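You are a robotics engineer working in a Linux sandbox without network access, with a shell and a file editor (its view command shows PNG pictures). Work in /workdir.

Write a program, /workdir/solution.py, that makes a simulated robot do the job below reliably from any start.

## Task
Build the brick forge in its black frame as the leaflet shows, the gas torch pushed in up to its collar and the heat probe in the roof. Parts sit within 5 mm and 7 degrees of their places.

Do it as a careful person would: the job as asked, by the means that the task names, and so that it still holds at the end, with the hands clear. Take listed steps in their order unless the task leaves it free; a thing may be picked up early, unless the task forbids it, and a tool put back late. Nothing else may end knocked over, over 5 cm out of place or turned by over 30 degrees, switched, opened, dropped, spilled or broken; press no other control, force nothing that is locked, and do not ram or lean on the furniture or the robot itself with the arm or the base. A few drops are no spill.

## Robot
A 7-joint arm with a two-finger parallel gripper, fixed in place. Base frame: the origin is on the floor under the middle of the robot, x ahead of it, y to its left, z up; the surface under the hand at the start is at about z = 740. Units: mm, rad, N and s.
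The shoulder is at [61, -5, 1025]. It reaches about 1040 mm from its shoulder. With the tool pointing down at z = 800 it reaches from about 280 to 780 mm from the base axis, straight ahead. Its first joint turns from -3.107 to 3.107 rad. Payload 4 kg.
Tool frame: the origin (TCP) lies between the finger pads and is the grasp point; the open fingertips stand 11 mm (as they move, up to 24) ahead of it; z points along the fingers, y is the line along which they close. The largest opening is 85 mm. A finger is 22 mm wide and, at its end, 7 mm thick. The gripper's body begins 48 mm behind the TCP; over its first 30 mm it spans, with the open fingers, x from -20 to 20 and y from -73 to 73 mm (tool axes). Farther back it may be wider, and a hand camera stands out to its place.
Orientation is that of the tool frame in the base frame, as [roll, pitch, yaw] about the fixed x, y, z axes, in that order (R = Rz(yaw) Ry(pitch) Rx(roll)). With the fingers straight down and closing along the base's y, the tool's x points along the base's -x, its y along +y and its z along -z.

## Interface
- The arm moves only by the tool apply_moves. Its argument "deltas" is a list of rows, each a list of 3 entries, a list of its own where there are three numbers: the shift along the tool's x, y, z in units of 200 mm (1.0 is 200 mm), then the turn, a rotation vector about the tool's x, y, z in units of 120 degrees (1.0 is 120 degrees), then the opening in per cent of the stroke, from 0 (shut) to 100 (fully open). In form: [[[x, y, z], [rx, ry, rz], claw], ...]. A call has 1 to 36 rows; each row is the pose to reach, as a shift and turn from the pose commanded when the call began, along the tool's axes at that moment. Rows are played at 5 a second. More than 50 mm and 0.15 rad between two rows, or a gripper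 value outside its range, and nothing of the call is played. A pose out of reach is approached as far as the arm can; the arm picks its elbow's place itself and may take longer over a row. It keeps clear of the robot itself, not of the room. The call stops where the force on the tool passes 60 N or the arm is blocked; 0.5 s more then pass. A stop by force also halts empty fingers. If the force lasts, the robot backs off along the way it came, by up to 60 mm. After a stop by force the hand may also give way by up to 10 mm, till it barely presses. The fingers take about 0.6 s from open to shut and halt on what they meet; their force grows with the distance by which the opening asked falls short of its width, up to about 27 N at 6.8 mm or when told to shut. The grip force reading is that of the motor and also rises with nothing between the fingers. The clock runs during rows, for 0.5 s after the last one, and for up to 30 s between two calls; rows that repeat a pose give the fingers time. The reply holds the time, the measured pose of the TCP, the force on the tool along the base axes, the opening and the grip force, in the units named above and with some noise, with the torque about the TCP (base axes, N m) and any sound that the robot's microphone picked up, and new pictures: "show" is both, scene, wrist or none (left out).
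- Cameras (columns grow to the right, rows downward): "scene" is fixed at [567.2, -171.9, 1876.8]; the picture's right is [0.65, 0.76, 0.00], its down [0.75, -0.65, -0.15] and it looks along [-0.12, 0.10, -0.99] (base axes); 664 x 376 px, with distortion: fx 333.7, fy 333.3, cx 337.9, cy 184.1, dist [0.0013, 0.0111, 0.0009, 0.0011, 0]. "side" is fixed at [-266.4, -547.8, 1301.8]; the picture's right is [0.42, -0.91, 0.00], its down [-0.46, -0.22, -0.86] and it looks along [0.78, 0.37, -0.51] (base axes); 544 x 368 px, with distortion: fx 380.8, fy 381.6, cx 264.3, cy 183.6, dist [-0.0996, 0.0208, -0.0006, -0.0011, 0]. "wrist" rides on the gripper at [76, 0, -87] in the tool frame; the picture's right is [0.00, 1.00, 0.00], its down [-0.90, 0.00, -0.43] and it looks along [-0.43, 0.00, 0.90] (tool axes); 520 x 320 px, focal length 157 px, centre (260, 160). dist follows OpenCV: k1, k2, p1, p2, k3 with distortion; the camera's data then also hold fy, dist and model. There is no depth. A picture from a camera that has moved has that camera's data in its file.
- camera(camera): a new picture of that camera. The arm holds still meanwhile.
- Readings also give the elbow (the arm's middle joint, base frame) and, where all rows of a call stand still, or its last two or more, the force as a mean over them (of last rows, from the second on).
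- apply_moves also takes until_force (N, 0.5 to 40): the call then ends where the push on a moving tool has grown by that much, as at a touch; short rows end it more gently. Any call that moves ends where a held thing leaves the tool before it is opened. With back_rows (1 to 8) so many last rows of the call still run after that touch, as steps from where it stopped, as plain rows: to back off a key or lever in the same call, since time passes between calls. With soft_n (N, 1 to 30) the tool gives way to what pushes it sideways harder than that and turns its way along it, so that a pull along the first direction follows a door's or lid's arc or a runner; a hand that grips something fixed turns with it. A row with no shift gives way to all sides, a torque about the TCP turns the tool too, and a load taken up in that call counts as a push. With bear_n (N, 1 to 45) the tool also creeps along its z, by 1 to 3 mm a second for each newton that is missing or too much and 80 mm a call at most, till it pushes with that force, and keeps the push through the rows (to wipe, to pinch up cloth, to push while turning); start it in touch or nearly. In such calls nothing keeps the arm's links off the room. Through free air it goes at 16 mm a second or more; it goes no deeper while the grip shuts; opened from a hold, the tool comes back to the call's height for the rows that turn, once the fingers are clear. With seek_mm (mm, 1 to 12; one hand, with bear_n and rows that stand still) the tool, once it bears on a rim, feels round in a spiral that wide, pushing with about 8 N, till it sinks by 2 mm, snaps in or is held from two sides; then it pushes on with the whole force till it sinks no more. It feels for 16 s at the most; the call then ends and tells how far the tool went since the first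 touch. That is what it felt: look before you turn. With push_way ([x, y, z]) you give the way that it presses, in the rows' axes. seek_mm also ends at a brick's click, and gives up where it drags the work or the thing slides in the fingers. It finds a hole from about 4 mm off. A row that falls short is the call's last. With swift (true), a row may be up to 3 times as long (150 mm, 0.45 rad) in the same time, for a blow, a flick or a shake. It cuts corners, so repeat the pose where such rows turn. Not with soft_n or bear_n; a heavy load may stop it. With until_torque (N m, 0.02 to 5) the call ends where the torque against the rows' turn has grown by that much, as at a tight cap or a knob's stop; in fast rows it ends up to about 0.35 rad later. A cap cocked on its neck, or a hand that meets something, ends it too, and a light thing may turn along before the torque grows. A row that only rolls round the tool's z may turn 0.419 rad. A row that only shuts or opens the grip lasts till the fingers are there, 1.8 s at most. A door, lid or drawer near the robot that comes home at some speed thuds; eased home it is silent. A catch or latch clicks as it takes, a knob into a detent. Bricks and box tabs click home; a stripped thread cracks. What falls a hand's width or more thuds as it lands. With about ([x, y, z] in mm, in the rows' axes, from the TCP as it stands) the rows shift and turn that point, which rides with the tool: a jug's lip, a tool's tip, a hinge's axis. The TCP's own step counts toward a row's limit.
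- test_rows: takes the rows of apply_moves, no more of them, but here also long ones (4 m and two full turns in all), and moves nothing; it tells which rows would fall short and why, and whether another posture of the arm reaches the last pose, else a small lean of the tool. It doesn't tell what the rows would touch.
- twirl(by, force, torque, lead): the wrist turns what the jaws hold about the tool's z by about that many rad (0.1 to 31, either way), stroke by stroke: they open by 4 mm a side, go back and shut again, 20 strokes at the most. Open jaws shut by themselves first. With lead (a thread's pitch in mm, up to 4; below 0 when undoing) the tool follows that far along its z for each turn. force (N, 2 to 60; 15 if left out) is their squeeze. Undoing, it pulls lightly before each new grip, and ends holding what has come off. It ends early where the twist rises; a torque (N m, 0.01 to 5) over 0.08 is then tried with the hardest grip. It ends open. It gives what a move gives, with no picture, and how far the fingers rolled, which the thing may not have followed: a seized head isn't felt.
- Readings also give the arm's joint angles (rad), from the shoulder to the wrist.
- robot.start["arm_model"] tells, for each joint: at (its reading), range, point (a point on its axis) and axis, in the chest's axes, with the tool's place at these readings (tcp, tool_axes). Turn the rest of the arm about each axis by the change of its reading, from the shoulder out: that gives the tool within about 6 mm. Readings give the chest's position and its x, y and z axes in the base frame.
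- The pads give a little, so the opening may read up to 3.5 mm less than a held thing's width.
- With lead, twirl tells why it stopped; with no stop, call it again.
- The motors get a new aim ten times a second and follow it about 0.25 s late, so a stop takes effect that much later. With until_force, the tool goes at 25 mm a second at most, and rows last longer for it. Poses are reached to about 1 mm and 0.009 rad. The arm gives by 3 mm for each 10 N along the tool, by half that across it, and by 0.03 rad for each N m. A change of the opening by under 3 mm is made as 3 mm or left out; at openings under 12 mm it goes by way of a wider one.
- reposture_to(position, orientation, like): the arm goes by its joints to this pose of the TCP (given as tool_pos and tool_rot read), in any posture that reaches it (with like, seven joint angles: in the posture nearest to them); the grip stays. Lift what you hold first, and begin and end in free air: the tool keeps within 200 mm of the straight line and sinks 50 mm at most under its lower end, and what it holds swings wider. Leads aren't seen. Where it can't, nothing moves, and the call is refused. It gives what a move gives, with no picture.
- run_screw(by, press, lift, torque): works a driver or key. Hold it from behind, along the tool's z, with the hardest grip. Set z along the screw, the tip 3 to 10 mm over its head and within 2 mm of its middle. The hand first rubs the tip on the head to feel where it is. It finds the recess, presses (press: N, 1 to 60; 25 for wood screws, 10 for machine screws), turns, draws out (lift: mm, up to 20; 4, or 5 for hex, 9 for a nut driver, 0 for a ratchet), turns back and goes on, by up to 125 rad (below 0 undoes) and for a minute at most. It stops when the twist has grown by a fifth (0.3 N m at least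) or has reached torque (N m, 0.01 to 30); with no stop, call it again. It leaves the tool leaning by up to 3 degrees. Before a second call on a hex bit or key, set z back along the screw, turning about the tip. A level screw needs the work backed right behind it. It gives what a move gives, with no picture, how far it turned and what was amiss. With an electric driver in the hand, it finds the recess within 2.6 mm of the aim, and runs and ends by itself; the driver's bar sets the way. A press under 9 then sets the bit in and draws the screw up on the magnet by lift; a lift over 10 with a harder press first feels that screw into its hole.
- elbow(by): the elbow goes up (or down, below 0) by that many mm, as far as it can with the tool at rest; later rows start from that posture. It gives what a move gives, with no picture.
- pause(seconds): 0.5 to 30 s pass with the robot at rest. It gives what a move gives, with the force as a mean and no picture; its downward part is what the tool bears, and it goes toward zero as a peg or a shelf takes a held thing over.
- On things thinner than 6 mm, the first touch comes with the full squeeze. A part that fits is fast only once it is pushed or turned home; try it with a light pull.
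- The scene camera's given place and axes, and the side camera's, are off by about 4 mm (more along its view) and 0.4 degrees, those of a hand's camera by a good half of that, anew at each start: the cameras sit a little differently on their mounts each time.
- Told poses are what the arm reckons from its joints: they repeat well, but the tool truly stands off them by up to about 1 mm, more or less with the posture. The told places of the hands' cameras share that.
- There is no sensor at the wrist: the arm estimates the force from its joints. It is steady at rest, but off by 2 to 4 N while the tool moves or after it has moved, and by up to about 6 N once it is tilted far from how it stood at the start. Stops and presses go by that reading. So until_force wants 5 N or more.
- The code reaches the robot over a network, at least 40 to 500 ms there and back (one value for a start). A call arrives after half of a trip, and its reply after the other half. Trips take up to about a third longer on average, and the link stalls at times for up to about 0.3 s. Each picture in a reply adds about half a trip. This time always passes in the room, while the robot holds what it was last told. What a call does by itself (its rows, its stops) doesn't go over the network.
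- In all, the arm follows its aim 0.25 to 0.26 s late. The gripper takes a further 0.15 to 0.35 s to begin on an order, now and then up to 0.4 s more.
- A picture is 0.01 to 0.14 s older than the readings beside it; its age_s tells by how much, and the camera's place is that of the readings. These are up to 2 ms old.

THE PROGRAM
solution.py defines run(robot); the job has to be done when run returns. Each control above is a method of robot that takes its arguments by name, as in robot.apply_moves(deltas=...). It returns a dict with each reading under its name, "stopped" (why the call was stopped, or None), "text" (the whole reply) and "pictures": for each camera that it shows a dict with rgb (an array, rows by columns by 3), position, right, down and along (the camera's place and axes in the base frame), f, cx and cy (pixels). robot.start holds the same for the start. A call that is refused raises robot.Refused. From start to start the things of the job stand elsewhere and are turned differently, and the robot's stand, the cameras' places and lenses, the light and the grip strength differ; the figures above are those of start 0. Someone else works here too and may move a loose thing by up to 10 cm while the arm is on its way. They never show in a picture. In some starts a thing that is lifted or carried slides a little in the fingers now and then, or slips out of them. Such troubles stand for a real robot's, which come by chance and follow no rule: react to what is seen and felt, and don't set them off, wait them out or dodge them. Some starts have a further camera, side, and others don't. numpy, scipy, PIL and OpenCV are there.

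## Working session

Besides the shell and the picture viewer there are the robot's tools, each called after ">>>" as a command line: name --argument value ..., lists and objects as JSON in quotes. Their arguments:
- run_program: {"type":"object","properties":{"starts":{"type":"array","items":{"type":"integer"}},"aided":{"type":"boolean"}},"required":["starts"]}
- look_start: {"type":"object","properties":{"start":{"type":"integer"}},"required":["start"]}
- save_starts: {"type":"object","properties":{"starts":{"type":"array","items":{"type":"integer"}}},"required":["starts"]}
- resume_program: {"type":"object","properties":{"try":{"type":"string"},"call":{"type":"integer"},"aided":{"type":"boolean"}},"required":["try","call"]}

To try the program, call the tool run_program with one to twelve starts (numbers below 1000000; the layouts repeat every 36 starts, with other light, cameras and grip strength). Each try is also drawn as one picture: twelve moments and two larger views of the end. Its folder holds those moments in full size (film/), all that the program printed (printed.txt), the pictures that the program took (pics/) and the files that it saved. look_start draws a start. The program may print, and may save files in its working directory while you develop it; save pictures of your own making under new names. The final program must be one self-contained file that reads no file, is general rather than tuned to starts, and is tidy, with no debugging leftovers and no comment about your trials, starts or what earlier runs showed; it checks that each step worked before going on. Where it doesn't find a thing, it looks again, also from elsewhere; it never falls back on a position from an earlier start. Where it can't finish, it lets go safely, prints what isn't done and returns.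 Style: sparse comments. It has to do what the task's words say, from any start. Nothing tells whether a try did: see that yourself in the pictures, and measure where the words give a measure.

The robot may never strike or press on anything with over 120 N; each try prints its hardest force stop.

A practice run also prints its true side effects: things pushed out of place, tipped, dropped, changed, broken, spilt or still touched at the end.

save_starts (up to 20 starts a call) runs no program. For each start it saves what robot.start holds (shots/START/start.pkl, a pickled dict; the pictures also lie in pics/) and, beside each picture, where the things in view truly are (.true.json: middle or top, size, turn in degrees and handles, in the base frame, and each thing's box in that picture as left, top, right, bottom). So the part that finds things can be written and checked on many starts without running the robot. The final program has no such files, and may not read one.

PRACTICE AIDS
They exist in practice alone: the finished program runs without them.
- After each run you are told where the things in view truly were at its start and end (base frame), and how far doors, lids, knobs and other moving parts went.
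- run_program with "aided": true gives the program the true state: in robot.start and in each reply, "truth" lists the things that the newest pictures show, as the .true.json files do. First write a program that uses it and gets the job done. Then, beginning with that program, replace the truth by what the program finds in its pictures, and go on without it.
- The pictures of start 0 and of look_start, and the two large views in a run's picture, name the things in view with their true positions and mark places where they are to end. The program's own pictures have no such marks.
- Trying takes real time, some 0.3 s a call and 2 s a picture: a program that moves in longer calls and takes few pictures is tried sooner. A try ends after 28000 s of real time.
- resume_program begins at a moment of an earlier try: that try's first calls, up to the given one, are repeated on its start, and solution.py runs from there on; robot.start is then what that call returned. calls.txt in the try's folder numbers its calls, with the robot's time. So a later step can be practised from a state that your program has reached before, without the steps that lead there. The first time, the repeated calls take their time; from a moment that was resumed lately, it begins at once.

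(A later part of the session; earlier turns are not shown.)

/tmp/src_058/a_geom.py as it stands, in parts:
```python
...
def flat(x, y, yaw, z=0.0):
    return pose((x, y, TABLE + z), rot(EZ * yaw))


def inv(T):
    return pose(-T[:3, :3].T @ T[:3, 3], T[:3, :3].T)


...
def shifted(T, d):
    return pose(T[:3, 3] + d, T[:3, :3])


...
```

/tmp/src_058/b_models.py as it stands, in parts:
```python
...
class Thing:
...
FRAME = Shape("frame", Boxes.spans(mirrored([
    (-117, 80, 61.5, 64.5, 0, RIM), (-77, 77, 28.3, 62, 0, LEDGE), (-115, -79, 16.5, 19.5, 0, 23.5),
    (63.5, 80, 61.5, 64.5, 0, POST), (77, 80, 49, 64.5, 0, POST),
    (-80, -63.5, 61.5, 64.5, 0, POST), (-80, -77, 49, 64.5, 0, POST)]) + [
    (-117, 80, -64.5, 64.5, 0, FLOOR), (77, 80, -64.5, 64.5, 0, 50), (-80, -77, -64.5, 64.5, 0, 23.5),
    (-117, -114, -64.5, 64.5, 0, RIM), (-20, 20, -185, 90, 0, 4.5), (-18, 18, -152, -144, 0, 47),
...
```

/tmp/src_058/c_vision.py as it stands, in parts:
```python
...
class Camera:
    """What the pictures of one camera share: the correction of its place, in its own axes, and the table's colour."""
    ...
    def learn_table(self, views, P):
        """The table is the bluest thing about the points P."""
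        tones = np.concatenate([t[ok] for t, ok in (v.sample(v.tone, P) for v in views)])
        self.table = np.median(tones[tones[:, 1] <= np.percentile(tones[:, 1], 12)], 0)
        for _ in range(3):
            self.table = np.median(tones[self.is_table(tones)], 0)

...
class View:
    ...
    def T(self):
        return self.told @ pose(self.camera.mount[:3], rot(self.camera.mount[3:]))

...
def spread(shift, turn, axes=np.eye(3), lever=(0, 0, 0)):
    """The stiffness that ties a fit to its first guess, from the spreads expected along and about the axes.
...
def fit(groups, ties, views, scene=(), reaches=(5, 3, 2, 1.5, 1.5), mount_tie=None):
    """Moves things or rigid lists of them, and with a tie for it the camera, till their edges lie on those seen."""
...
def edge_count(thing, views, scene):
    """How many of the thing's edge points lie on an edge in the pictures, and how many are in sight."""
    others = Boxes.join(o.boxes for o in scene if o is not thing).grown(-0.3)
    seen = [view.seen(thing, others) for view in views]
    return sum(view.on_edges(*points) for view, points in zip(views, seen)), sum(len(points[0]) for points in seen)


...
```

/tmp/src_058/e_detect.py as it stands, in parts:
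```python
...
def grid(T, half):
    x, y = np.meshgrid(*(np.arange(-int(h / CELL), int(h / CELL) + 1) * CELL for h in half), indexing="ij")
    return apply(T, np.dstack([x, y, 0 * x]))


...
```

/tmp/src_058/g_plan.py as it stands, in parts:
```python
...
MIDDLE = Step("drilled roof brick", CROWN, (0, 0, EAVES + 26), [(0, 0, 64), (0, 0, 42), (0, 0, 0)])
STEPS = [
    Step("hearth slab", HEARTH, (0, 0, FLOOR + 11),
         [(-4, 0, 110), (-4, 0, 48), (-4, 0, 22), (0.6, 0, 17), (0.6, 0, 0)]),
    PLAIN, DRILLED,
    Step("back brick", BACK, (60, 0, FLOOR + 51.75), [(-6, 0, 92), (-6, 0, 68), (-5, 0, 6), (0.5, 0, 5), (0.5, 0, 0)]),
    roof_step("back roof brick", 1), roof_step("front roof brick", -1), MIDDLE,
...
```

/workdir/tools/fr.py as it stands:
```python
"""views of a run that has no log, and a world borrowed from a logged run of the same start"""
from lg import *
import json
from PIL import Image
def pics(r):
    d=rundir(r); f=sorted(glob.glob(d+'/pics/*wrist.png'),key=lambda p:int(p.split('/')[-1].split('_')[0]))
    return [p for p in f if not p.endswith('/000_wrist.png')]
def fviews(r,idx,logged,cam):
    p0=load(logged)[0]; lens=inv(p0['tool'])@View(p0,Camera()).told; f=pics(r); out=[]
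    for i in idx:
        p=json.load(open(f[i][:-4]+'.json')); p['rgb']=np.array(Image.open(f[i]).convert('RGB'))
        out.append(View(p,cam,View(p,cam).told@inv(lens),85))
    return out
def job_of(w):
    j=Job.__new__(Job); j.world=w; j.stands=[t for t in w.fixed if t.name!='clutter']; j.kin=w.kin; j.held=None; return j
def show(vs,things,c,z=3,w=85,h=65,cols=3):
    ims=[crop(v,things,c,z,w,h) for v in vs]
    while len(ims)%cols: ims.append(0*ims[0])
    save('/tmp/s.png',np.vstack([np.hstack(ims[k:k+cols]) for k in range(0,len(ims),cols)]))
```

```bash
cd /workdir/tools; cat rp.py; sed -n '/^class View/,/^def /p' ../solution.py | head -70; sed -n '/^class Camera/,/^class /p' ../solution.py | head -50
```

```text
"""replays the first survey of a run without a log"""
from fr import *
def replay(r,logged):
    st=pickle.load(open(sorted(glob.glob('/workdir/shots/*/start.pkl'))[0],'rb'))
    cam=Camera(); views=iter(fviews(r,range(30),logged,cam))
    j=Job.__new__(Job); j.kin=Kinematics(st)
    j.world=j.span=j.home=j.held=j.grip=j.G=j.width=None; j.stands,j.harmless,j.cleared,j.searches=[],[],False,0
    class A: pass
    j.arm=A(); j.arm.camera=cam; j.arm.look=lambda: next(views); j.arm.aimed=lambda eye,z,x: facing(eye,z,x)
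    j.travel=lambda *a: None
    first=fviews(r,range(5),logged,cam)
    a=[azimuth(v.tool[:3,3]-j.kin.shoulder) for v in first]
    j.table_span=lambda: np.array([min(a)-0.2,max(a)+0.2])
    j.look_round=lambda places:[next(views) for _ in places]
    j.first_survey()
    return j,cam
class View:
    def __init__(self, picture, camera, tool=None, opening=85.0):
        self.rgb = picture["rgb"].astype(np.float32)
        self.told = pose(picture["position"], np.column_stack([picture[k] for k in ("right", "down", "along")]))
        self.focal = np.array([picture["f"], picture.get("fy") or picture["f"]])
        self.centre = np.array([picture["cx"], picture["cy"]]) - 0.5
        self.dist = picture.get("dist")
        self.camera, self.tool, self.maps, self.grain = camera, tool, {}, grain(self.rgb)
        self.blind = Boxes([], []) if tool is None else hand(round(opening), False).grown(1.0).at(tool)
        blur = np.clip(7.5 * self.grain / (np.median(self.rgb) + 1), 0.6, 1.5)
        self.log = np.log(cv2.GaussianBlur(self.rgb, (0, 0), blur) + 2)
        self.tone = self.log @ TONE.T
        self.open = self.uncovered(self.blind, np.ones(self.rgb.shape[:2], np.uint8))

    @property
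    def T(self):
        return self.told @ pose(self.camera.mount[:3], rot(self.camera.mount[3:]))

    def uncovered(self, boxes, mask):
        mask = mask.copy()
        for corners in boxes.corners():
            if (apply(inv(self.T), corners)[:, 2] > 0).any():
                uv = np.clip(self.project(corners)[0], -5000, 5000)
                cv2.fillConvexPoly(mask, cv2.convexHull(np.int32(uv + 0.5)), 0)
        return mask

    def depths(self, boxes):
        """For each pixel the distance to the nearest of the boxes."""
        depth, eye = np.full(self.open.shape, 1e4, np.float32), self.T[:3, 3]
        for k in range(len(boxes.c)):
            v, u = np.nonzero(self.uncovered(boxes.pick([k]), self.open) < self.open)
            rays = unit(np.column_stack([(np.column_stack([u, v]) - self.centre) / self.focal, np.ones(len(u))]))
            depth[v, u] = np.minimum(depth[v, u], boxes.pick([k]).entry(eye, apply(self.T, rays)))
        return depth

    def like(self, colour, lit=False):
        """For each pixel, from 0 to 1, how well it matches the colour; with lit, as on a face turned up.

        An overexposed channel may be as bright as the others ask for."""
        if colour == "any":
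            return 1 - self.like("table")
        if (colour, lit) not in self.maps:
            light, shade, tolerance = PALETTE[colour]
            scale = np.float32([0.09, tolerance, 0.3 * tolerance + 0.002])
            d = self.log - np.float32(np.linalg.solve(TONE, self.camera.table + light))
            d = np.where(self.log > np.log(252), d.max(2, keepdims=True), d) @ TONE.T / scale
            way = np.float32(np.subtract(shade, light)) / scale
            d -= np.clip(d @ way / (way @ way), 0, 0.2 if lit else 1)[..., None] * way
            self.maps[colour, lit] = 1 / (1 + ((d * d).sum(2) / 6) ** 3)
        return self.maps[colour, lit]

    def project(self, P):
        """Pixels of the points, and which of them fall in the picture."""
        c = apply(inv(self.T), P)
        xy = c[..., :2] / np.maximum(c[..., 2:], 1.0)
        r2 = (xy ** 2).sum(-1, keepdims=True)
        if self.dist is not None:
            k1, k2, p1, p2, k3 = self.dist
            x, y = xy[..., :1], xy[..., 1:]
            xy = xy * (1 + r2 * (k1 + r2 * (k2 + r2 * k3))) + np.concatenate(
                [2 * p1 * x * y + p2 * (r2 + 2 * x * x), p1 * (r2 + 2 * y * y) + 2 * p2 * x * y], -1)
        uv = xy * self.focal + self.centre
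        within = (uv > 2).all(-1) & (uv < np.array(self.rgb.shape[1::-1]) - 3).all(-1)
        return uv, within & (c[..., 2] > 20) & (r2[..., 0] < 4)

    def sample(self, image, P, mask=None):
        """The image's values where the points fall, and which of them the hand or the mask leaves in sight."""
        uv, within = self.project(P)
        u, v = np.moveaxis(np.where(within[..., None], uv + 0.5, 0).astype(int), -1, 0)
        return image[v, u], within & ((self.open if mask is None else mask)[v, u] > 0)
class Camera:
    """What the pictures of one camera share: the correction of its place, in its own axes, and the table's colour."""

    def __init__(self):
        self.mount, self.table = np.zeros(6), np.zeros(3)

    def learn_table(self, views, P):
        """The table is the bluest thing about the points P."""
        tones = np.concatenate([t[ok] for t, ok in (v.sample(v.tone, P) for v in views)])
        self.table = np.median(tones[tones[:, 1] <= np.percentile(tones[:, 1], 12)], 0)
        for _ in range(3):
            self.table = np.median(tones[self.is_table(tones)], 0)

    def is_table(self, tones):
        return np.linalg.norm((tones - self.table) * [0.25, 1, 1], axis=-1) < 0.12


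class View:
```

```bash
cd /workdir; sed -n '/^class Step/,/^class World/p' solution.py; sed -n '/^class World/,/^# -.*the job/p' solution.py
```

```text
class Step:
    """A part's place in the frame's axes, and the offsets by which it gets there.

    The first offset is above all else, the second is the last one in free air. A part that goes into the part of
    another step, its base, follows that one's shift."""

    def __init__(self, name, shape, place, entry, R=None, base=None):
        self.name, self.shape, self.T, self.base = name, shape, pose(place, R), base
        self.entry = np.array(entry, float)
        self.inward = EY if shape is TORCH else -EZ
        across, size = EZ if shape is TORCH else EY, 3.0 if shape is PROBE else 1.4
        self.nudges = [size * (a * EX + b * across) for a, b in NUDGES]
        # A part in a hole is guided by it, and the probe adds its own play to that of its brick.
        self.play = SEATED + 6 * shape.is_round * (1 - np.abs(self.inward)) - 0.9 * (shape is CROWN) * EY

    def goals(self, world):
        if self.shape is PROBE:
            turns = [EX * a for a in np.arange(16) * np.pi / 8]
        else:
            turns = [0 * EX] + ([] if self.shape is TORCH else list(np.pi * np.eye(3)))
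        T = world.frame.T @ self.T
        if self.base in world.placed:
            T = shifted(T, (world.placed[self.base].at - apply(world.frame.T, self.base.T[:3, 3])) * [1, 1, 0])
        return [T @ pose(R=rot(w)) for w in turns]

    def nearest(self, world, T):
        return min(self.goals(world), key=lambda goal: apart(goal, T)[1])

    def way(self, world, T):
        return [shifted(T, world.frame.T[:3, :3] @ d) for d in self.entry]

    def error(self, world, thing):
        """How far the thing's corners, or the ends of its axis, lie from their places, in the frame's axes."""
        P = np.outer(self.shape.profile[[0, -1], 0], EX) if self.shape.is_round else self.shape.boxes.corners()[0]
        return (apply(thing.T, P) - apply(self.nearest(world, thing.T), P)) @ world.frame.T[:3, :3]

    def seated(self, world, thing, slack=0.0):
        return (np.abs(self.error(world, thing)) < self.play + slack).all()


def wall_step(name, side):
    """In beside the posts' flanges, back to the plate, out to the posts, down."""
    entry = [(-4, -16, 104), (-4, -16, 36), (-3, -15, 23), (0.8, -15, 23), (0.8, 1.2, 23), (0.5, 1, 0)]
    return Step(name, WALL, (0, 44.5 * side, LEDGE + 38), np.multiply(entry, (1, side, 1)))


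def roof_step(name, end):
    entry = [(-4, 0, 50), (-4, 0, 26), (-4, 0, 6), (1, 0, 5), (1, 0, 0)]
    return Step(name, ROOF, (52 * end, 0, EAVES + 16), np.multiply(entry, (end, 1, 1)))


def door_step(name, side):
    entry = [(-12, 0, 110), (-7, 0, 30), (0.3, 0, 20), (0.3, 0, 0)]
    return Step(name, DOOR, (-97, 40.5 * side, FLOOR + 41), entry)


SEATED = np.array([3.5, 3.5, 2.4])
NUDGES = ((0, 0), (0, -1), (0, 1), (-1, 0), (1, 0), (0, -2), (0, 2))
EAVES = LEDGE + 76
PLAIN, DRILLED = wall_step("plain wall", 1), wall_step("drilled wall", -1)
MIDDLE = Step("drilled roof brick", CROWN, (0, 0, EAVES + 26), [(0, 0, 64), (0, 0, 42), (0, 0, 0)])
STEPS = [
    Step("hearth slab", HEARTH, (0, 0, FLOOR + 11),
         [(-4, 0, 110), (-4, 0, 48), (-4, 0, 22), (0.6, 0, 17), (0.6, 0, 0)]),
    PLAIN, DRILLED,
    Step("back brick", BACK, (60, 0, FLOOR + 51.75), [(-6, 0, 92), (-6, 0, 68), (-5, 0, 6), (0.5, 0, 5), (0.5, 0, 0)]),
    roof_step("back roof brick", 1), roof_step("front roof brick", -1), MIDDLE,
    Step("gas torch", TORCH, (0, -120.5, 58), [(0, -42, 65), (0, -38, 24), (0, -35, 0.5), (0, 0, 0.5)],
         rot(EZ * np.pi / 2), DRILLED),
    Step("heat probe", PROBE, (0, 0, EAVES + 32.5), [(0, 0, 96), (0, 0, 76), (0, 0, 0)], rot(EY * np.pi / 2), MIDDLE),
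    door_step("left door", 1), door_step("right door", -1)]
TILTS = [s * t for t in (0, 0.12, 0.24, 0.37, 0.5, 0.65, 0.8, 0.92) for s in {1, -1 if t else 1}]
OVERHEAD = 96.0
WIDEST, RELEASE = 78.0, 10.0
ROOMY, TIGHT = 2.5, 0.5
NOTHING = Boxes([], [])
# Ways across the table: how high the load goes, and how near the shoulder it is drawn.
DETOURS = ((0, np.inf), (135, np.inf), (180, np.inf), (135, 600), (200, np.inf), (200, 560), (240, 520), (300, 480))


def last_step(shape):
    return max(k for k, step in enumerate(STEPS) if step.shape is shape)


def levelled(T):
    """The same pose of a turned shape, rolled so that its y axis lies level."""
    y = np.cross(EZ, T[:3, 0]) if abs(T[2, 0]) < 0.98 else T[:3, 1]
    return facing(T[:3, 3], np.cross(T[:3, 0], y), T[:3, 0])


def holds(thing):
    """Where the pads may take the thing: point, closing axis, top, how far the tips pass the point, width, cost."""
    if thing.shape is TORCH:
        spots = [(x, 21, abs(x - 26) / 40) for x in (30, 36, 23, 10, -8, -28)] + [(76, 25, 2.5)]
        return [(EX * x, EY, EZ, d, w, c + (13 - d) / 16) for x, w, c in spots for d in (13, 9, 5)]
    if thing.shape is PROBE:
        spots = ((-35.5, 28, 0), (-4, 10, 2.5), (10, 10, 3), (24, 10, 4))
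        return [(EX * x, EY, EZ, d, w, c + (9 - d) / 8) for x, w, c in spots for d in (9, 6, 4)]
    h, axes, found = thing.shape.boxes.h[0], np.eye(3), []
    k = np.abs(thing.T[2, :3]).argmax()
    top = axes[k] * np.sign(thing.T[2, k])
    for j in (j for j in range(3) if j != k and h[j] < 42):
        i = 3 - j - k
        for shift, depth in itertools.product((0, -5, 5, -14, 14, -26, 26, -42, 42), (28, 20, 14, 10)):
            if abs(shift) < max(h[i] - 10, 6) and depth < 2 * h[k]:
                cost = abs(shift) / 18 + (shift / 30) ** 2 + 12 / depth + (depth < 12) + (h[j] > h[i]) * 0.1
                found.append((axes[i] * shift + top * (h[k] - depth / 2), axes[j], top, depth / 2, 2 * h[j], cost))
    return found


def turns_needed(shape, T):
    """How many quarter turns in the hand, each about the line along which the fingers close, set a brick upright."""
    k = np.abs(T[2, :3]).argmax()
    return 0 if shape.is_round or k == 2 else 1 if shape.boxes.h[0][1 - k] < WIDEST / 2 else 2


class Grip:
    """G is the tool in the thing's axes, T the tool at the pick. A leaning pick tips the thing into line with it."""

    def __init__(self, G, T, width, cost, lean):
        self.G, self.T, self.width, self.cost, self.lean = G, T, width, cost, lean
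        self.opening = self.approach = self.lift = None


# A move with no step sets the thing aside, away from some boxes.
Move = collections.namedtuple("Move", "thing grip step away")
Push = collections.namedtuple("Push", "thing down end up")


class World:
class World:
    def __init__(self, kin, table, half):
        self.kin, self.table, self.half = kin, table, half
        self.frame, self.fixed, self.loose, self.placed, self.failed = None, [], [], {}, []
        x, y = half + 20
        self.top = Boxes.spans([(-x, x, -y, y, -50, 0)]).at(table)
        self.overhead = Boxes.spans([(-x, x, -y, y, 0, OVERHEAD - 12)]).at(table)
        self.room = Boxes.join([
            Boxes.spans(mirrored([(-x, x, y, y + 50, 0, 900)]) + [(x, x + 50, -y, y, 0, 900)]).at(table),
            Boxes.spans([(-65, 65, -65, 65, 0, 360)]).at(flat(*kin.shoulder[:2], 0))])

    @property
    def forge(self):
        return [self.frame, *self.placed.values()]

    @property
    def things(self):
        return self.forge + self.fixed + self.loose

    @property
    def undone(self):
        return [step for step in STEPS if step not in self.placed]

    def solid(self, *without):
        return Boxes.join([self.room] + [t.boxes for t in self.things if t not in without])

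    def covering(self, step):
        """The later steps whose parts stand in the way of this one's."""
        way = self.placed[step].shape.boxes.along(step.way(self, step.nearest(self, self.placed[step].T)))
        return [s for s in STEPS[STEPS.index(step) + 1:] if s in self.placed and way.gap(self.placed[s].boxes) < -0.8]

    def unplace(self, step):
        for later in self.covering(step):
            if later in self.placed:
                self.unplace(later)
        self.loose.append(self.placed.pop(step))

    def bed(self, thing):
        """Sets a thing that lies nearly at rest exactly on the table or in its stand; tells whether it does."""
        T = levelled(thing.T) if thing.shape.is_round else thing.T
        stands = [t for t in self.fixed if t.shape is CRADLE and np.hypot(*(t.at - thing.at)[:2]) < 15]
        play = 3.5 if thing.boxes.gap(self.solid(thing, *stands)) > 1 else 0.5
        for rest in [pose(CRADLED * EZ)] if stands else thing.shape.rests:
            up = T[:3, :3] @ rest[2, :3]
            if np.linalg.norm(up - EZ) < 0.025 * play and abs(T[2, 3] - TABLE - rest[2, 3]) < play:
                thing.T = shifted(turned(T, np.cross(up, EZ)), (TABLE + rest[2, 3] - T[2, 3]) * EZ)
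                return True
        return False

    def reachable(self, poses):
        return all(self.kin.ease(T) > 0 for T in poses)

    def route(self, A, B, body, solid):
        """Rows from A to B that keep the body clear of everything; None where there are none."""
        need, wide = min(12, body.along([A, B]).gap(solid) - 1.5), Boxes.join([solid, self.overhead])
        for level, far in DETOURS:
            up, down = (self.climb(T, body, level, far) for T in (A, B))
            rows = through(A, up) + self.kin.sweep(up[-1], down[-1]) + through(down[-1], down[::-1] + [B])
            poses = through(A, rows, 20)
            midway = [T for T in poses if all(np.hypot(*(T - E)[:2, 3]) > 30 or apart(T, E)[1] > 0.35 for E in (A, B))]
            if all(self.kin.ease(T) > -0.06 for T in (up[-1], down[-1])) and body.along(midway).gap(wide) > 12 \
                    and body.along(poses).gap(solid) > need:
                return rows
        return None

    def climb(self, T, body, level, far):
        """Poses that lift the body to that level, as straight as the arm can, and then draw it in."""
        levels = np.arange(body.at(T).corners()[..., 2].min() - TABLE + 33, level + 32, 33).clip(max=level)
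        return [self.raised(T, body, h) for h in levels] + [self.raised(T, body, level, far)]

    def raised(self, T, body, level, far=np.inf):
        """The pose with the body lifted to that level; where the wrist cannot follow, the whole arm swings up."""
        out = (T[:3, 3] - self.kin.shoulder) * [1, 1, 0]
        up = max(0, TABLE + level - body.at(T).corners()[..., 2].min())
        lifted = self.kin.within(shifted(T, up * EZ - unit(out) * max(0, np.linalg.norm(out) - far)))
        if self.kin.ease(lifted) > -0.06:
            return lifted
        return turned(T, np.cross(out, EZ) * up / (out @ out), self.kin.shoulder)

    def grips(self, thing):
        """All ways to take the thing from above, the most promising first."""
        is_round = thing.shape.is_round
        if is_round:
            thing.T = levelled(thing.T)
        leans = (0, 0.2, -0.2, 0.4, -0.4, 0.6, -0.6) if is_round else (0, 0.08, 0.15, 0.22, 0.3, 0.38, 0.46, -0.2, -0.4)
        if is_round and abs(thing.T[2, 0]) > 0.7:
            leans = np.arange(-5, 7) * np.pi / 6
        outward, options = heading(azimuth(thing.at - self.kin.shoulder)), []
        for p, axis, top, beyond, width, cost in holds(thing):
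            along, about = np.cross(axis, top), apply(thing.T, p)
            hinge = thing.T[:3, :3] @ along
            hinge = hinge * (1 if is_round or np.cross(hinge, -EZ) @ outward > 0 else -1)
            turns = [turned(np.eye(4), hinge * lean, about) @ thing.T for lean in leans]
            for tilt in TILTS:
                z = along * np.sin(tilt) - top * np.cos(tilt)
                G = facing(p + z * (beyond - fingertip(width)), z, np.cross(axis, z))
                for G in (G, G * [-1, -1, 1, 1]):
                    base = cost + 2.5 * thing.shape.end_on(apply(G, EYE))
                    for lean, turn in zip(leans, turns):
                        T, lean = turn @ G, 0 if is_round else abs(lean)
                        if T[2, 2] < -0.55:
                            options.append(Grip(G, T, width, base + 8 * lean + (lean > 0) + 3 * (1 + T[2, 2]), lean))
        return sorted(options, key=lambda g: g.cost)

    def rise(self, T, way, body):
        """Poses that lead from T along the way till the body is above all loose things."""
        far = max(45, (TABLE + OVERHEAD + 4 - body.at(T).corners()[..., 2].min()) / way[2])
        return [self.kin.within(shifted(T, way * s)) for s in np.linspace(0, far, int(far / 14) + 2)[1:]]

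    def pick(self, thing, grip, solid, margin):
        """Finds the grip its opening and its ways in and out. Gives the cost of their tightness, or None."""
        shut = hand(round(grip.width))
        own = thing.shape.boxes.at(inv(grip.G))
        if shut.at(grip.T).gap(self.top) < 1.5 or shut.grown(-0.6).gap(own) < -0.5 * thing.shape.is_round:
            return None
        if shut.at(grip.T).gap(solid) < margin + 0.5:
            return None
        options = []
        for spare in (26, 18, 12, 8):
            opening = min(85, round(grip.width + spare))
            body = hand(opening)
            if body.at(grip.T).gap(self.top) < 1.5:
                continue
            for way in (-grip.T[:3, 2], EZ):
                path = self.rise(grip.T, way, body)
                swept = Boxes.join([body.along([grip.T, *path]), shut.at(grip.T)])
                gap = min(swept.gap(solid), 1.5 * body.along([grip.T, *path]).gap(thing.boxes))
                if gap > margin and self.reachable(path[-1:]):
                    options.append((5 / (gap + 0.7) - 0.001 * spare, opening, path))
                if gap > 8 or grip.T[2, 2] < -0.999:
                    break
            if options and options[-1][0] < 0.4:
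                break
        if not options:
            return None
        cost, grip.opening, grip.approach = min(options, key=lambda o: o[0])
        walls = Boxes.join(t.boxes for t in self.things if t.shape is WALL)
        stuck = thing.shape is TORCH and walls.distance(apply(thing.T, 88 * EX))[0] < 3
        drawn = [shifted(grip.T, -40 * stuck * thing.T[:3, 0])]
        for way in (EZ, -grip.T[:3, 2]):
            path = self.rise(drawn[0], way, Boxes.join([shut, own]))
            grip.lift = drawn * int(stuck) + path
            if self.reachable(path[-1:]) and shut.along(grip.lift).gap(solid) > margin - 0.5 \
                    and own.along(path).gap(solid) > min(0.5, thing.boxes.gap(solid) - 1):
                return cost
        return None

    def put(self, way, width, solid, margin=1.5):
        """The cost of the hand's taking this way in and its way out again, or None."""
        end = way[-1]
        if end[2, 2] > -0.55 or not self.reachable([end, way[0]]):
            return None
        body = hand(min(85, round(width + RELEASE)))
        swept = Boxes.join([hand(round(width)).along(through(way[0], way, 15)), body.at(end)])
        gap = min(swept.gap(solid), swept.gap(self.top))
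        if gap < margin:
            return None
        for out in (-end[:3, 2], EZ):
            path = self.rise(end, out, body)
            if body.along(path).gap(solid) > margin and self.reachable(path[-1:]):
                return 3 / max(gap, 0.5) + 3 * (1 + end[2, 2]) + 2 * max(0, 0.3 - self.kin.ease(end)), path
        return None

    def seating(self, step, G, width, solid, margin):
        """The best of the step's goals for a thing held by G, as (cost, goal, way out), or None."""
        options = []
        for goal in step.goals(self):
            result = self.put(step.way(self, goal @ G), width, solid, margin)
            if result:
                options.append((result[0], goal, result[1]))
        return min(options, key=lambda o: o[0], default=None)

    def grip_for(self, thing, step, margin=ROOMY, solid=None, near=None):
        """The best grip for the step, or with no step for setting the thing aside; None where there is none."""
        solid = solid or self.solid(thing)
        if step and turns_needed(thing.shape, thing.T):
            return None
        best, least, sequels, stop = None, np.inf, {}, np.inf
        for grip in self.grips(thing):
            if grip.cost > min(least - 0.6, stop):
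                break
            ease, key = self.kin.ease(grip.T), id(grip.G)
            if not step and key not in sequels:
                sequels[key] = self.resting(thing, grip.G, grip.width)
            if step and step.shape.is_round and step.shape.end_on(apply(grip.G, EYE)):
                continue
            if ease <= 0 or not sequels.get(key, True) or grip.cost + sequels.get(key, [0])[0] > least:
                continue
            tightness = self.pick(thing, grip, solid, margin)
            if tightness is None:
                continue
            if key not in sequels:
                sequels[key] = self.seating(step, grip.G, grip.width, solid, 0.6 * margin)
            if sequels[key]:
                failures = sum(np.less(apart(T, grip.T), (12, 0.2)).all() for T in self.failed)
                cost = grip.cost + tightness + 2 * max(0, 0.3 - ease) + sequels[key][0] + 2 * failures
                if near is not None:
                    cost += 0.4 * min(1.0, apart(near, grip.T)[1] * 5)
                if cost < least:
                    best, least = grip, cost
                    stop = min(stop, grip.cost + 1.2 + tightness) if step and not failures else stop
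        return best

    def resting(self, thing, G, width):
        """How a thing held by G is best set on the table, as (cost, pose): upright, else turned a step that way."""
        options, aim = [], max(turns_needed(thing.shape, thing.T) - 1, 0)
        for T in thing.shape.rests:
            tool = T @ G
            if tool[2, 2] < -0.55 and hand(round(width)).at(tool).corners()[..., 2].min() > 1.5:
                options.append((3 * (1 + tool[2, 2]) + 10 * (turns_needed(thing.shape, T) - aim), T))
        return min(options, key=lambda o: o[0], default=None)

    def parking(self, thing, G, width, away):
        """A free place for the held thing, away from those boxes and easy to take from, as (goal, way out)."""
        rest, solid = self.resting(thing, G, width), self.solid(thing)
        if rest is None:
            return None
        P = grid(self.table, self.half)[::3, ::3]
        site = Boxes.spans([(-190, 120, -110, 110, 0, 50), (-60, 60, -270, 0, 0, 50)]).at(self.frame.T)
        crowd = Boxes.join([solid, site, away])
        room = np.array([crowd.distance(row + 15 * EZ) for row in P])
        edge = (self.half - np.abs(apply(inv(self.table), P)[..., :2])).min(2)
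        room = np.minimum(room, edge)
        far = np.linalg.norm((P - self.kin.shoulder)[..., :2], axis=2)
        outline = thing.shape.boxes.at(rest[1]).corners().reshape(-1, 3)
        outline = np.concatenate([outline * f for f in (1, 0.5, 0)])
        options = []
        for i, j in zip(*np.nonzero((room > 45) & (far > 300) & (far < 790))):
            for yaw in np.arange(8) * np.pi / 4 if i % 2 == j % 2 == 0 else ():
                T = flat(*P[i, j, :2], azimuth(P[i, j] - self.kin.shoulder) + yaw)
                u, v = np.round(apply(inv(self.table) @ T, outline)[:, :2] / (3 * CELL) + np.divide(room.shape, 2)).T
                gap = room[np.int32(u.clip(0, len(room) - 1)), np.int32(v.clip(0, room.shape[1] - 1))].min()
                cost = 60 / max(gap, 1) + abs(far[i, j] - 520) / 200 + np.linalg.norm(P[i, j] - thing.at) / 600
                if gap > 22:
                    options.append((cost + 2 * (60 + rest[1][2, 3]) / edge[i, j], T @ rest[1]))
        turns = turns_needed(thing.shape, rest[1])
        step = next((s for s in self.undone if s.shape is thing.shape and not turns), None)
        found = []
        for _, goal in sorted(options, key=lambda o: o[0])[:200]:
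            result = self.put([shifted(goal @ G, EZ * (OVERHEAD + 4)), goal @ G], width, solid)
            if result and result[0] < 2.5 + 3 * (1 + (rest[1] @ G)[2, 2]):
                found.append((goal, result[1]))
                twin = Thing(thing.shape, goal)
                grip = self.grip_for(twin, step, solid=solid)
                if grip and (step or self.resting(twin, grip.G, grip.width)[0] < 5):
                    return found[-1]
                if len(found) > 5:
                    break
        return found[0] if found else None

    def hinders(self, step, thing):
        """The loose things that keep the thing from being brought to the step's place."""
        goal = Thing(step.shape, step.goals(self)[0])
        path = step.shape.boxes.along(through(goal.T, step.way(self, goal.T)[::-1], 15))
        near = sorted((t for t in self.loose if t is not thing and t.boxes.distance(goal.at)[0] < 220),
                      key=lambda t: t.boxes.distance(goal.at)[0])
        chamber = Boxes.spans([(-114, 77, -61, 61, 0, 150)]).at(self.frame.T)
        inside = [t for t in near if t.boxes.gap(path) < 4 or t.boxes.gap(chamber) < -1]
        if inside:
            return sorted(inside, key=lambda t: -last_step(t.shape))
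        tools = {id(g.G): g for g in self.grips(goal)[:600]}.values()
        for count in range(len(near) + 1):
            solid = self.solid(thing, *near[:count])
            if any(self.seating(step, g.G, g.width, solid, 0.6 * ROOMY) for g in tools):
                return near[count - 1:count] if count else []
        return []

    def walled_in(self, part):
        """The loose things, but for that part, that the growing forge would put out of the hand's reach."""
        found = []
        for thing in self.loose:
            last = last_step(thing.shape)
            if thing is not part and thing.boxes.distance(self.frame.at)[0] < 200 and last:
                built = [s.shape.boxes.at(self.frame.T @ s.T) for s in STEPS[:last]]
                solid = Boxes.join([self.solid(*self.loose)] + built)
                if not self.grip_for(thing, None, solid=solid):
                    found.append(thing)
        return found

    def next_move(self, step, thing):
        """What to carry next for the step's sake; None where nothing helps."""
        place = step.shape.boxes.at(step.goals(self)[0]).grown(70)
        for other in self.hinders(step, thing):
            move = self.aside(other, place)
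            if move:
                return move
        grip = self.grip_for(thing, step)
        direct = grip and Move(thing, grip, step, NOTHING)
        if grip and sum(apart(T, grip.T)[0] < 30 for T in self.failed) < 2:
            return direct
        return self.aside(thing, NOTHING) or direct

    def aside(self, thing, away, waiting=()):
        """The move that sets the thing aside, or first a neighbour that is in the hand's way, or else a push."""
        grip = self.grip_for(thing, None)
        if grip is None and len(waiting) < 2:
            bare = self.solid(*self.loose)
            grip = self.grip_for(thing, None, solid=bare) or self.grip_for(thing, None, TIGHT, bare)
            if grip:
                swept = hand(grip.opening).along([grip.T, *grip.approach, *grip.lift])
                swept = Boxes.join([swept, thing.shape.boxes.at(inv(grip.G)).along(grip.lift)])
                for other in sorted(self.loose, key=lambda t: t.boxes.gap(swept)):
                    if other is not thing and other not in waiting and other.boxes.gap(swept) < ROOMY + 1:
                        move = self.aside(other, Boxes.join([away, thing.boxes.grown(60)]), (*waiting, thing))
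                        if move:
                            return move
                grip = self.grip_for(thing, None, TIGHT)
        return Move(thing, grip, None, away) if grip else self.push(thing)

    def push(self, thing):
        """A push with shut fingers that slides the thing to where it can be taken, or a far one nearer; else None."""
        solid, size = self.solid(thing), np.ptp(thing.shape.boxes.corners(), axis=(0, 1))
        length = max((thing.T[:3, :3] * size).T, key=lambda v: np.hypot(*v[:2]))
        ways = [heading(azimuth(length) + turn * np.pi / 4) for turn in (0, 4, 2, 6, 1, 3, 5, 7)]
        out = (thing.at - self.kin.shoulder) * [1, 1, 0]
        inward = [way for way in ways if np.linalg.norm(out) > 760 and way @ unit(out) < -0.6]
        for freeing, options, lengths in ((True, ways, (45, 80, 120)), (False, inward, (120, 80, 45))):
            for way, far in itertools.product(options, lengths):
                twin = Thing(thing.shape, shifted(thing.T, far * way))
                swept = thing.shape.boxes.along(between(thing.T, twin.T, 8))
                if swept.gap(solid) > min(1, thing.boxes.gap(solid) - 1) \
                        and (np.abs(apply(inv(self.table), twin.at)[:2]) < self.half - 50).all() \
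                        and (not freeing or self.grip_for(twin, None, 2 * ROOMY, solid)):
                    push = self.stroke(thing, way, far, Boxes.join([solid, self.top]))
                    if push:
                        return push
        return None

    def stroke(self, thing, way, far, solid):
        """The fingers' way down behind the thing, on with it so far, and up again.

        Fingers that slant far over the thing hook its top edge, and straighten as they draw it along."""
        body, side, corners = hand(0), np.cross(EZ, way), thing.boxes.corners()
        rear = np.r_[thing.at[:2], max(corners[..., 2].min(), TABLE)] + way * ((corners - thing.at) @ way).min()
        slants = itertools.product((0, -0.3, 0.3, 0.7, -0.7, -1, -1.2, -1.45, -1.75),
                                   (0, 0.15, -0.15, 0.35, -0.35, 0.6, -0.6), (0, 0.2, -0.2, 0.5, -0.5, 0.8, -0.8))
        for (ahead, across, off), x in itertools.product(sorted(slants, key=np.linalg.norm), (side, -side, way, -way)):
            z, hook = unit(ahead * way + across * side - EZ), ahead < -0.5
            tip = rear + 45 * off * side + (np.clip(np.ptp(corners[..., 2]) - 2, 14, 31) if hook else 9) * EZ
            poses = (facing(tip - back * way - fingertip(0) * z, z, x) for back in range(12, 90, 3))
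            T = next((T for T in itertools.takewhile(lambda T: self.reachable([T]), poses)
                      if body.at(T).gap(thing.boxes) > 4), None)
            if T is None or body.at(T).gap(solid) < 2 or body.at(shifted(T, 40 * way)).gap(thing.boxes) > -3:
                continue
            end = shifted(turned(T, hook * far / 300 * np.cross(way, EZ), apply(T, fingertip(0) * EZ)), (far + 6) * way)
            back = shifted(end, -6 * way)
            down, up = self.rise(T, EZ, hand(85))[::-1] + [T], [back] + self.rise(back, EZ, body)
            if self.reachable([down[0], end, up[-1]]) and body.along(down).gap(thing.boxes) > 3 \
                    and body.along(down + between(T, end, 10) + up).gap(solid) > 2:
                return Push(thing, down, end, up)
        return None


# ---------------------------------------------------------------- the job
```

```bash
cd /workdir/tools; cat fr.py | head -40; cat > /tmp/cr.py <<'E'
from fr import *
r='058_start18015'
cam=Camera()
idx=[92,93,94,95,96,97,98,99,100,102,103,104,106,112,113,114,118,119,120,121,122,123,124,140,141,142]
V=dict(zip(idx,fviews(r,idx,False,cam)))
cam.learn_table([V[102],V[104]],grid(flat(550,100,0),(300,300))[::3,::3])
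F=flat(525.5,210.3,0)
def mk():
    fr=Thing(FRAME,F); P={s:Thing(s.shape,F@s.T) for s in STEPS[:9]}
    return fr,P
for i in idx:
    fr,P=mk(); things=[fr,*P.values()]; v=V[i]
    grp=[t for t in things if t not in (P[MIDDLE],P[STEPS[8]])]
    fit([grp],[spread((3,3,2),(0.005,0.005,0.01))],[v],things,(6,4,3,2,1.5))
    T0=P[STEPS[4]].T@inv(STEPS[4].T)
    base=T0@MIDDLE.T; res=[]
    for dy in range(-12,13,1):
        P[MIDDLE].T=shifted(base,T0[:3,1]*dy); P[STEPS[8]].T=shifted(T0@STEPS[8].T,T0[:3,1]*dy)
        g,t=edge_count(P[MIDDLE],[v],things); res.append((g/max(t,1),dy,t))
    res.sort(reverse=True)
    print(i,np.round(T0[:3,3],1),[(round(a,2),b,c) for a,b,c in res[:5]])
E
python3 - < /tmp/cr.py
```

```text
"""views of a run that has no log, and a world borrowed from a logged run of the same start"""
from lg import *
import json
from PIL import Image
def pics(r):
    d=rundir(r); f=sorted(glob.glob(d+'/pics/*wrist.png'),key=lambda p:int(p.split('/')[-1].split('_')[0]))
    return [p for p in f if not p.endswith('/000_wrist.png')]
def fviews(r,idx,logged,cam):
    p0=load(logged)[0]; lens=inv(p0['tool'])@View(p0,Camera()).told; f=pics(r); out=[]
    for i in idx:
        p=json.load(open(f[i][:-4]+'.json')); p['rgb']=np.array(Image.open(f[i]).convert('RGB'))
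        out.append(View(p,cam,View(p,cam).told@inv(lens),85))
    return out
def job_of(w):
    j=Job.__new__(Job); j.world=w; j.stands=[t for t in w.fixed if t.name!='clutter']; j.kin=w.kin; j.held=None; return j
def show(vs,things,c,z=3,w=85,h=65,cols=3):
    ims=[crop(v,things,c,z,w,h) for v in vs]
    while len(ims)%cols: ims.append(0*ims[0])
    save('/tmp/s.png',np.vstack([np.hstack(ims[k:k+cols]) for k in range(0,len(ims),cols)]))Traceback (most recent call last):
  File "<stdin>", line 5, in <module>
  File "/workdir/tools/fr.py", line 9, in fviews
    p0=load(logged)[0]; lens=inv(p0['tool'])@View(p0,Camera()).told; f=pics(r); out=[]
       ~~~~^^^^^^^^
  File "/workdir/tools/lg.py", line 4, in load
    def load(r): return pickle.load(open(rundir(r)+'/log.pkl','rb'))
                                         ~~~~~~^^^
  File "/workdir/tools/lg.py", line 3, in rundir
    def rundir(r): return (glob.glob(f'/workdir/runs/{r}') or sorted(glob.glob(f'/workdir/runs/{r}*')))[-1] if not str(r).startswith('/') else r
                          ~~~~~~~~~~~~~~~~~~~~~~~~~~~~~~~~~~~~~~~~~~~~~~~~~~~~~~~~~~~~~~~~~~~~~~~~~~~~~^^^^
IndexError: list index out of range
```

```bash
cd /workdir/tools; sed -i "s/idx,False,cam/idx,'051_start3610',cam/" /tmp/cr.py; python3 - < /tmp/cr.py
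```

```text
92 [525.1 212.5 742.4] [(np.float64(1.0), 10, 1), (np.float64(1.0), 9, 1), (np.float64(1.0), 8, 2), (np.float64(0.83), 2, 6), (np.float64(0.83), 1, 6)]
93 [527.9 209.3 740.3] [(np.float64(0.73), 1, 86), (np.float64(0.66), -1, 82), (np.float64(0.63), 0, 84), (np.float64(0.62), 2, 87), (np.float64(0.57), -2, 87)]
94 [527.9 209.7 740.1] [(np.float64(0.82), 1, 98), (np.float64(0.59), 2, 98), (np.float64(0.58), -2, 100), (np.float64(0.45), -1, 100), (np.float64(0.45), 3, 98)]
95 [527.7 209.8 739.6] [(np.float64(0.77), 1, 109), (np.float64(0.67), 0, 110), (np.float64(0.61), 2, 108), (np.float64(0.56), 3, 108), (np.float64(0.53), -2, 110)]
96 [527.7 208.8 740.6] [(np.float64(0.69), 2, 61), (np.float64(0.52), -1, 66), (np.float64(0.43), 1, 61), (np.float64(0.42), -12, 65), (np.float64(0.4), 0, 67)]
97 [527.4 209.  740. ] [(np.float64(0.86), 1, 22), (np.float64(0.64), 2, 14), (np.float64(0.62), -1, 21), (np.float64(0.38), -2, 21), (np.float64(0.23), -9, 22)]
98 [527.5 208.2 741.1] [(np.float64(0.92), 2, 88), (np.float64(0.74), 1, 88), (np.float64(0.66), 0, 88), (np.float64(0.58), -1, 89), (np.float64(0.57), -2, 90)]
99 [527.5 212.8 739.7] [(np.float64(0.81), 1, 47), (np.float64(0.79), 2, 47), (np.float64(0.76), 0, 46), (np.float64(0.51), 7, 47), (np.float64(0.49), 6, 47)]
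100 [523.  210.4 739.1] [(np.float64(0.28), 0, 60), (np.float64(0.24), 1, 59), (np.float64(0.15), -1, 61), (np.float64(0.1), 3, 59), (np.float64(0.07), 8, 59)]
102 [527.4 212.9 740.5] [(np.float64(0.48), 1, 114), (np.float64(0.41), 2, 114), (np.float64(0.38), 0, 114), (np.float64(0.31), -1, 115), (np.float64(0.29), -9, 116)]
103 [526.9 214.  742. ] [(np.float64(0.82), 2, 116), (np.float64(0.82), 1, 114), (np.float64(0.81), 0, 113), (np.float64(0.61), -10, 109), (np.float64(0.59), 12, 123)]
104 [527.9 213.1 742.1] [(np.float64(0.9), 2, 114), (np.float64(0.88), 3, 114), (np.float64(0.88), 1, 113), (np.float64(0.74), -2, 113), (np.float64(0.72), 0, 112)]
106 [527.5 209.  739.1] [(np.float64(0.99), 2, 88), (np.float64(0.94), 1, 88), (np.float64(0.73), -2, 89), (np.float64(0.73), -1, 88), (np.float64(0.72), 3, 87)]
112 [523.2 209.4 741.2] [(np.float64(1.0), 0, 2), (np.float64(0.75), 2, 4), (np.float64(0.67), 1, 3), (np.float64(0.67), -4, 3), (np.float64(0.6), 3, 5)]
113 [523.1 209.3 740.9] [(np.float64(1.0), 8, 3), (np.float64(0.67), 9, 3), (np.float64(0.5), 11, 4), (np.float64(0.25), 12, 4), (np.float64(0.0), 10, 3)]
114 [523.1 208.7 740.6] [(np.float64(0.32), 4, 37), (np.float64(0.28), -8, 29), (np.float64(0.27), -4, 30), (np.float64(0.27), -5, 30), (np.float64(0.26), -1, 31)]
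118 [528.  212.1 740.4] [(np.float64(0.25), -7, 51), (np.float64(0.21), -8, 53), (np.float64(0.16), -11, 55), (np.float64(0.14), -12, 56), (np.float64(0.14), -4, 50)]
119 [527.3 211.8 740.1] [(np.float64(0.32), -8, 40), (np.float64(0.29), -7, 38), (np.float64(0.18), -12, 45), (np.float64(0.17), 4, 30), (np.float64(0.16), 0, 32)]
120 [527.1 212.8 741. ] [(np.float64(0.47), -8, 55), (np.float64(0.34), -6, 53), (np.float64(0.33), -7, 54), (np.float64(0.33), -11, 58), (np.float64(0.33), -12, 58)]
121 [529.8 212.1 740.9] [(np.float64(0.71), -7, 99), (np.float64(0.58), -6, 99), (np.float64(0.51), -8, 99), (np.float64(0.49), -10, 99), (np.float64(0.47), 1, 99)]
122 [526.5 213.1 740.5] [(np.float64(0.76), -6, 90), (np.float64(0.65), -7, 91), (np.float64(0.57), -5, 91), (np.float64(0.57), -4, 92), (np.float64(0.53), -3, 92)]
123 [523.3 210.4 741.6] [(np.float64(0.63), -8, 83), (np.float64(0.62), -7, 78), (np.float64(0.52), -9, 95), (np.float64(0.5), -6, 80), (np.float64(0.47), -1, 85)]
124 [527.  208.3 740.9] [(np.float64(0.74), -6, 112), (np.float64(0.65), -7, 112), (np.float64(0.59), -9, 112), (np.float64(0.59), -5, 111), (np.float64(0.57), -10, 112)]
140 [529.4 210.4 741.2] [(np.float64(0.83), 1, 99), (np.float64(0.77), 0, 99), (np.float64(0.67), -1, 99), (np.float64(0.66), -9, 99), (np.float64(0.61), -2, 99)]
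141 [526.6 213.6 741.1] [(np.float64(0.58), 1, 93), (np.float64(0.53), 0, 93), (np.float64(0.47), 2, 95), (np.float64(0.33), 3, 98), (np.float64(0.31), 4, 98)]
142 [523.6 210.1 741.5] [(np.float64(0.66), 1, 85), (np.float64(0.66), 0, 85), (np.float64(0.49), -1, 84), (np.float64(0.47), 3, 89), (np.float64(0.43), 2, 86)]
```

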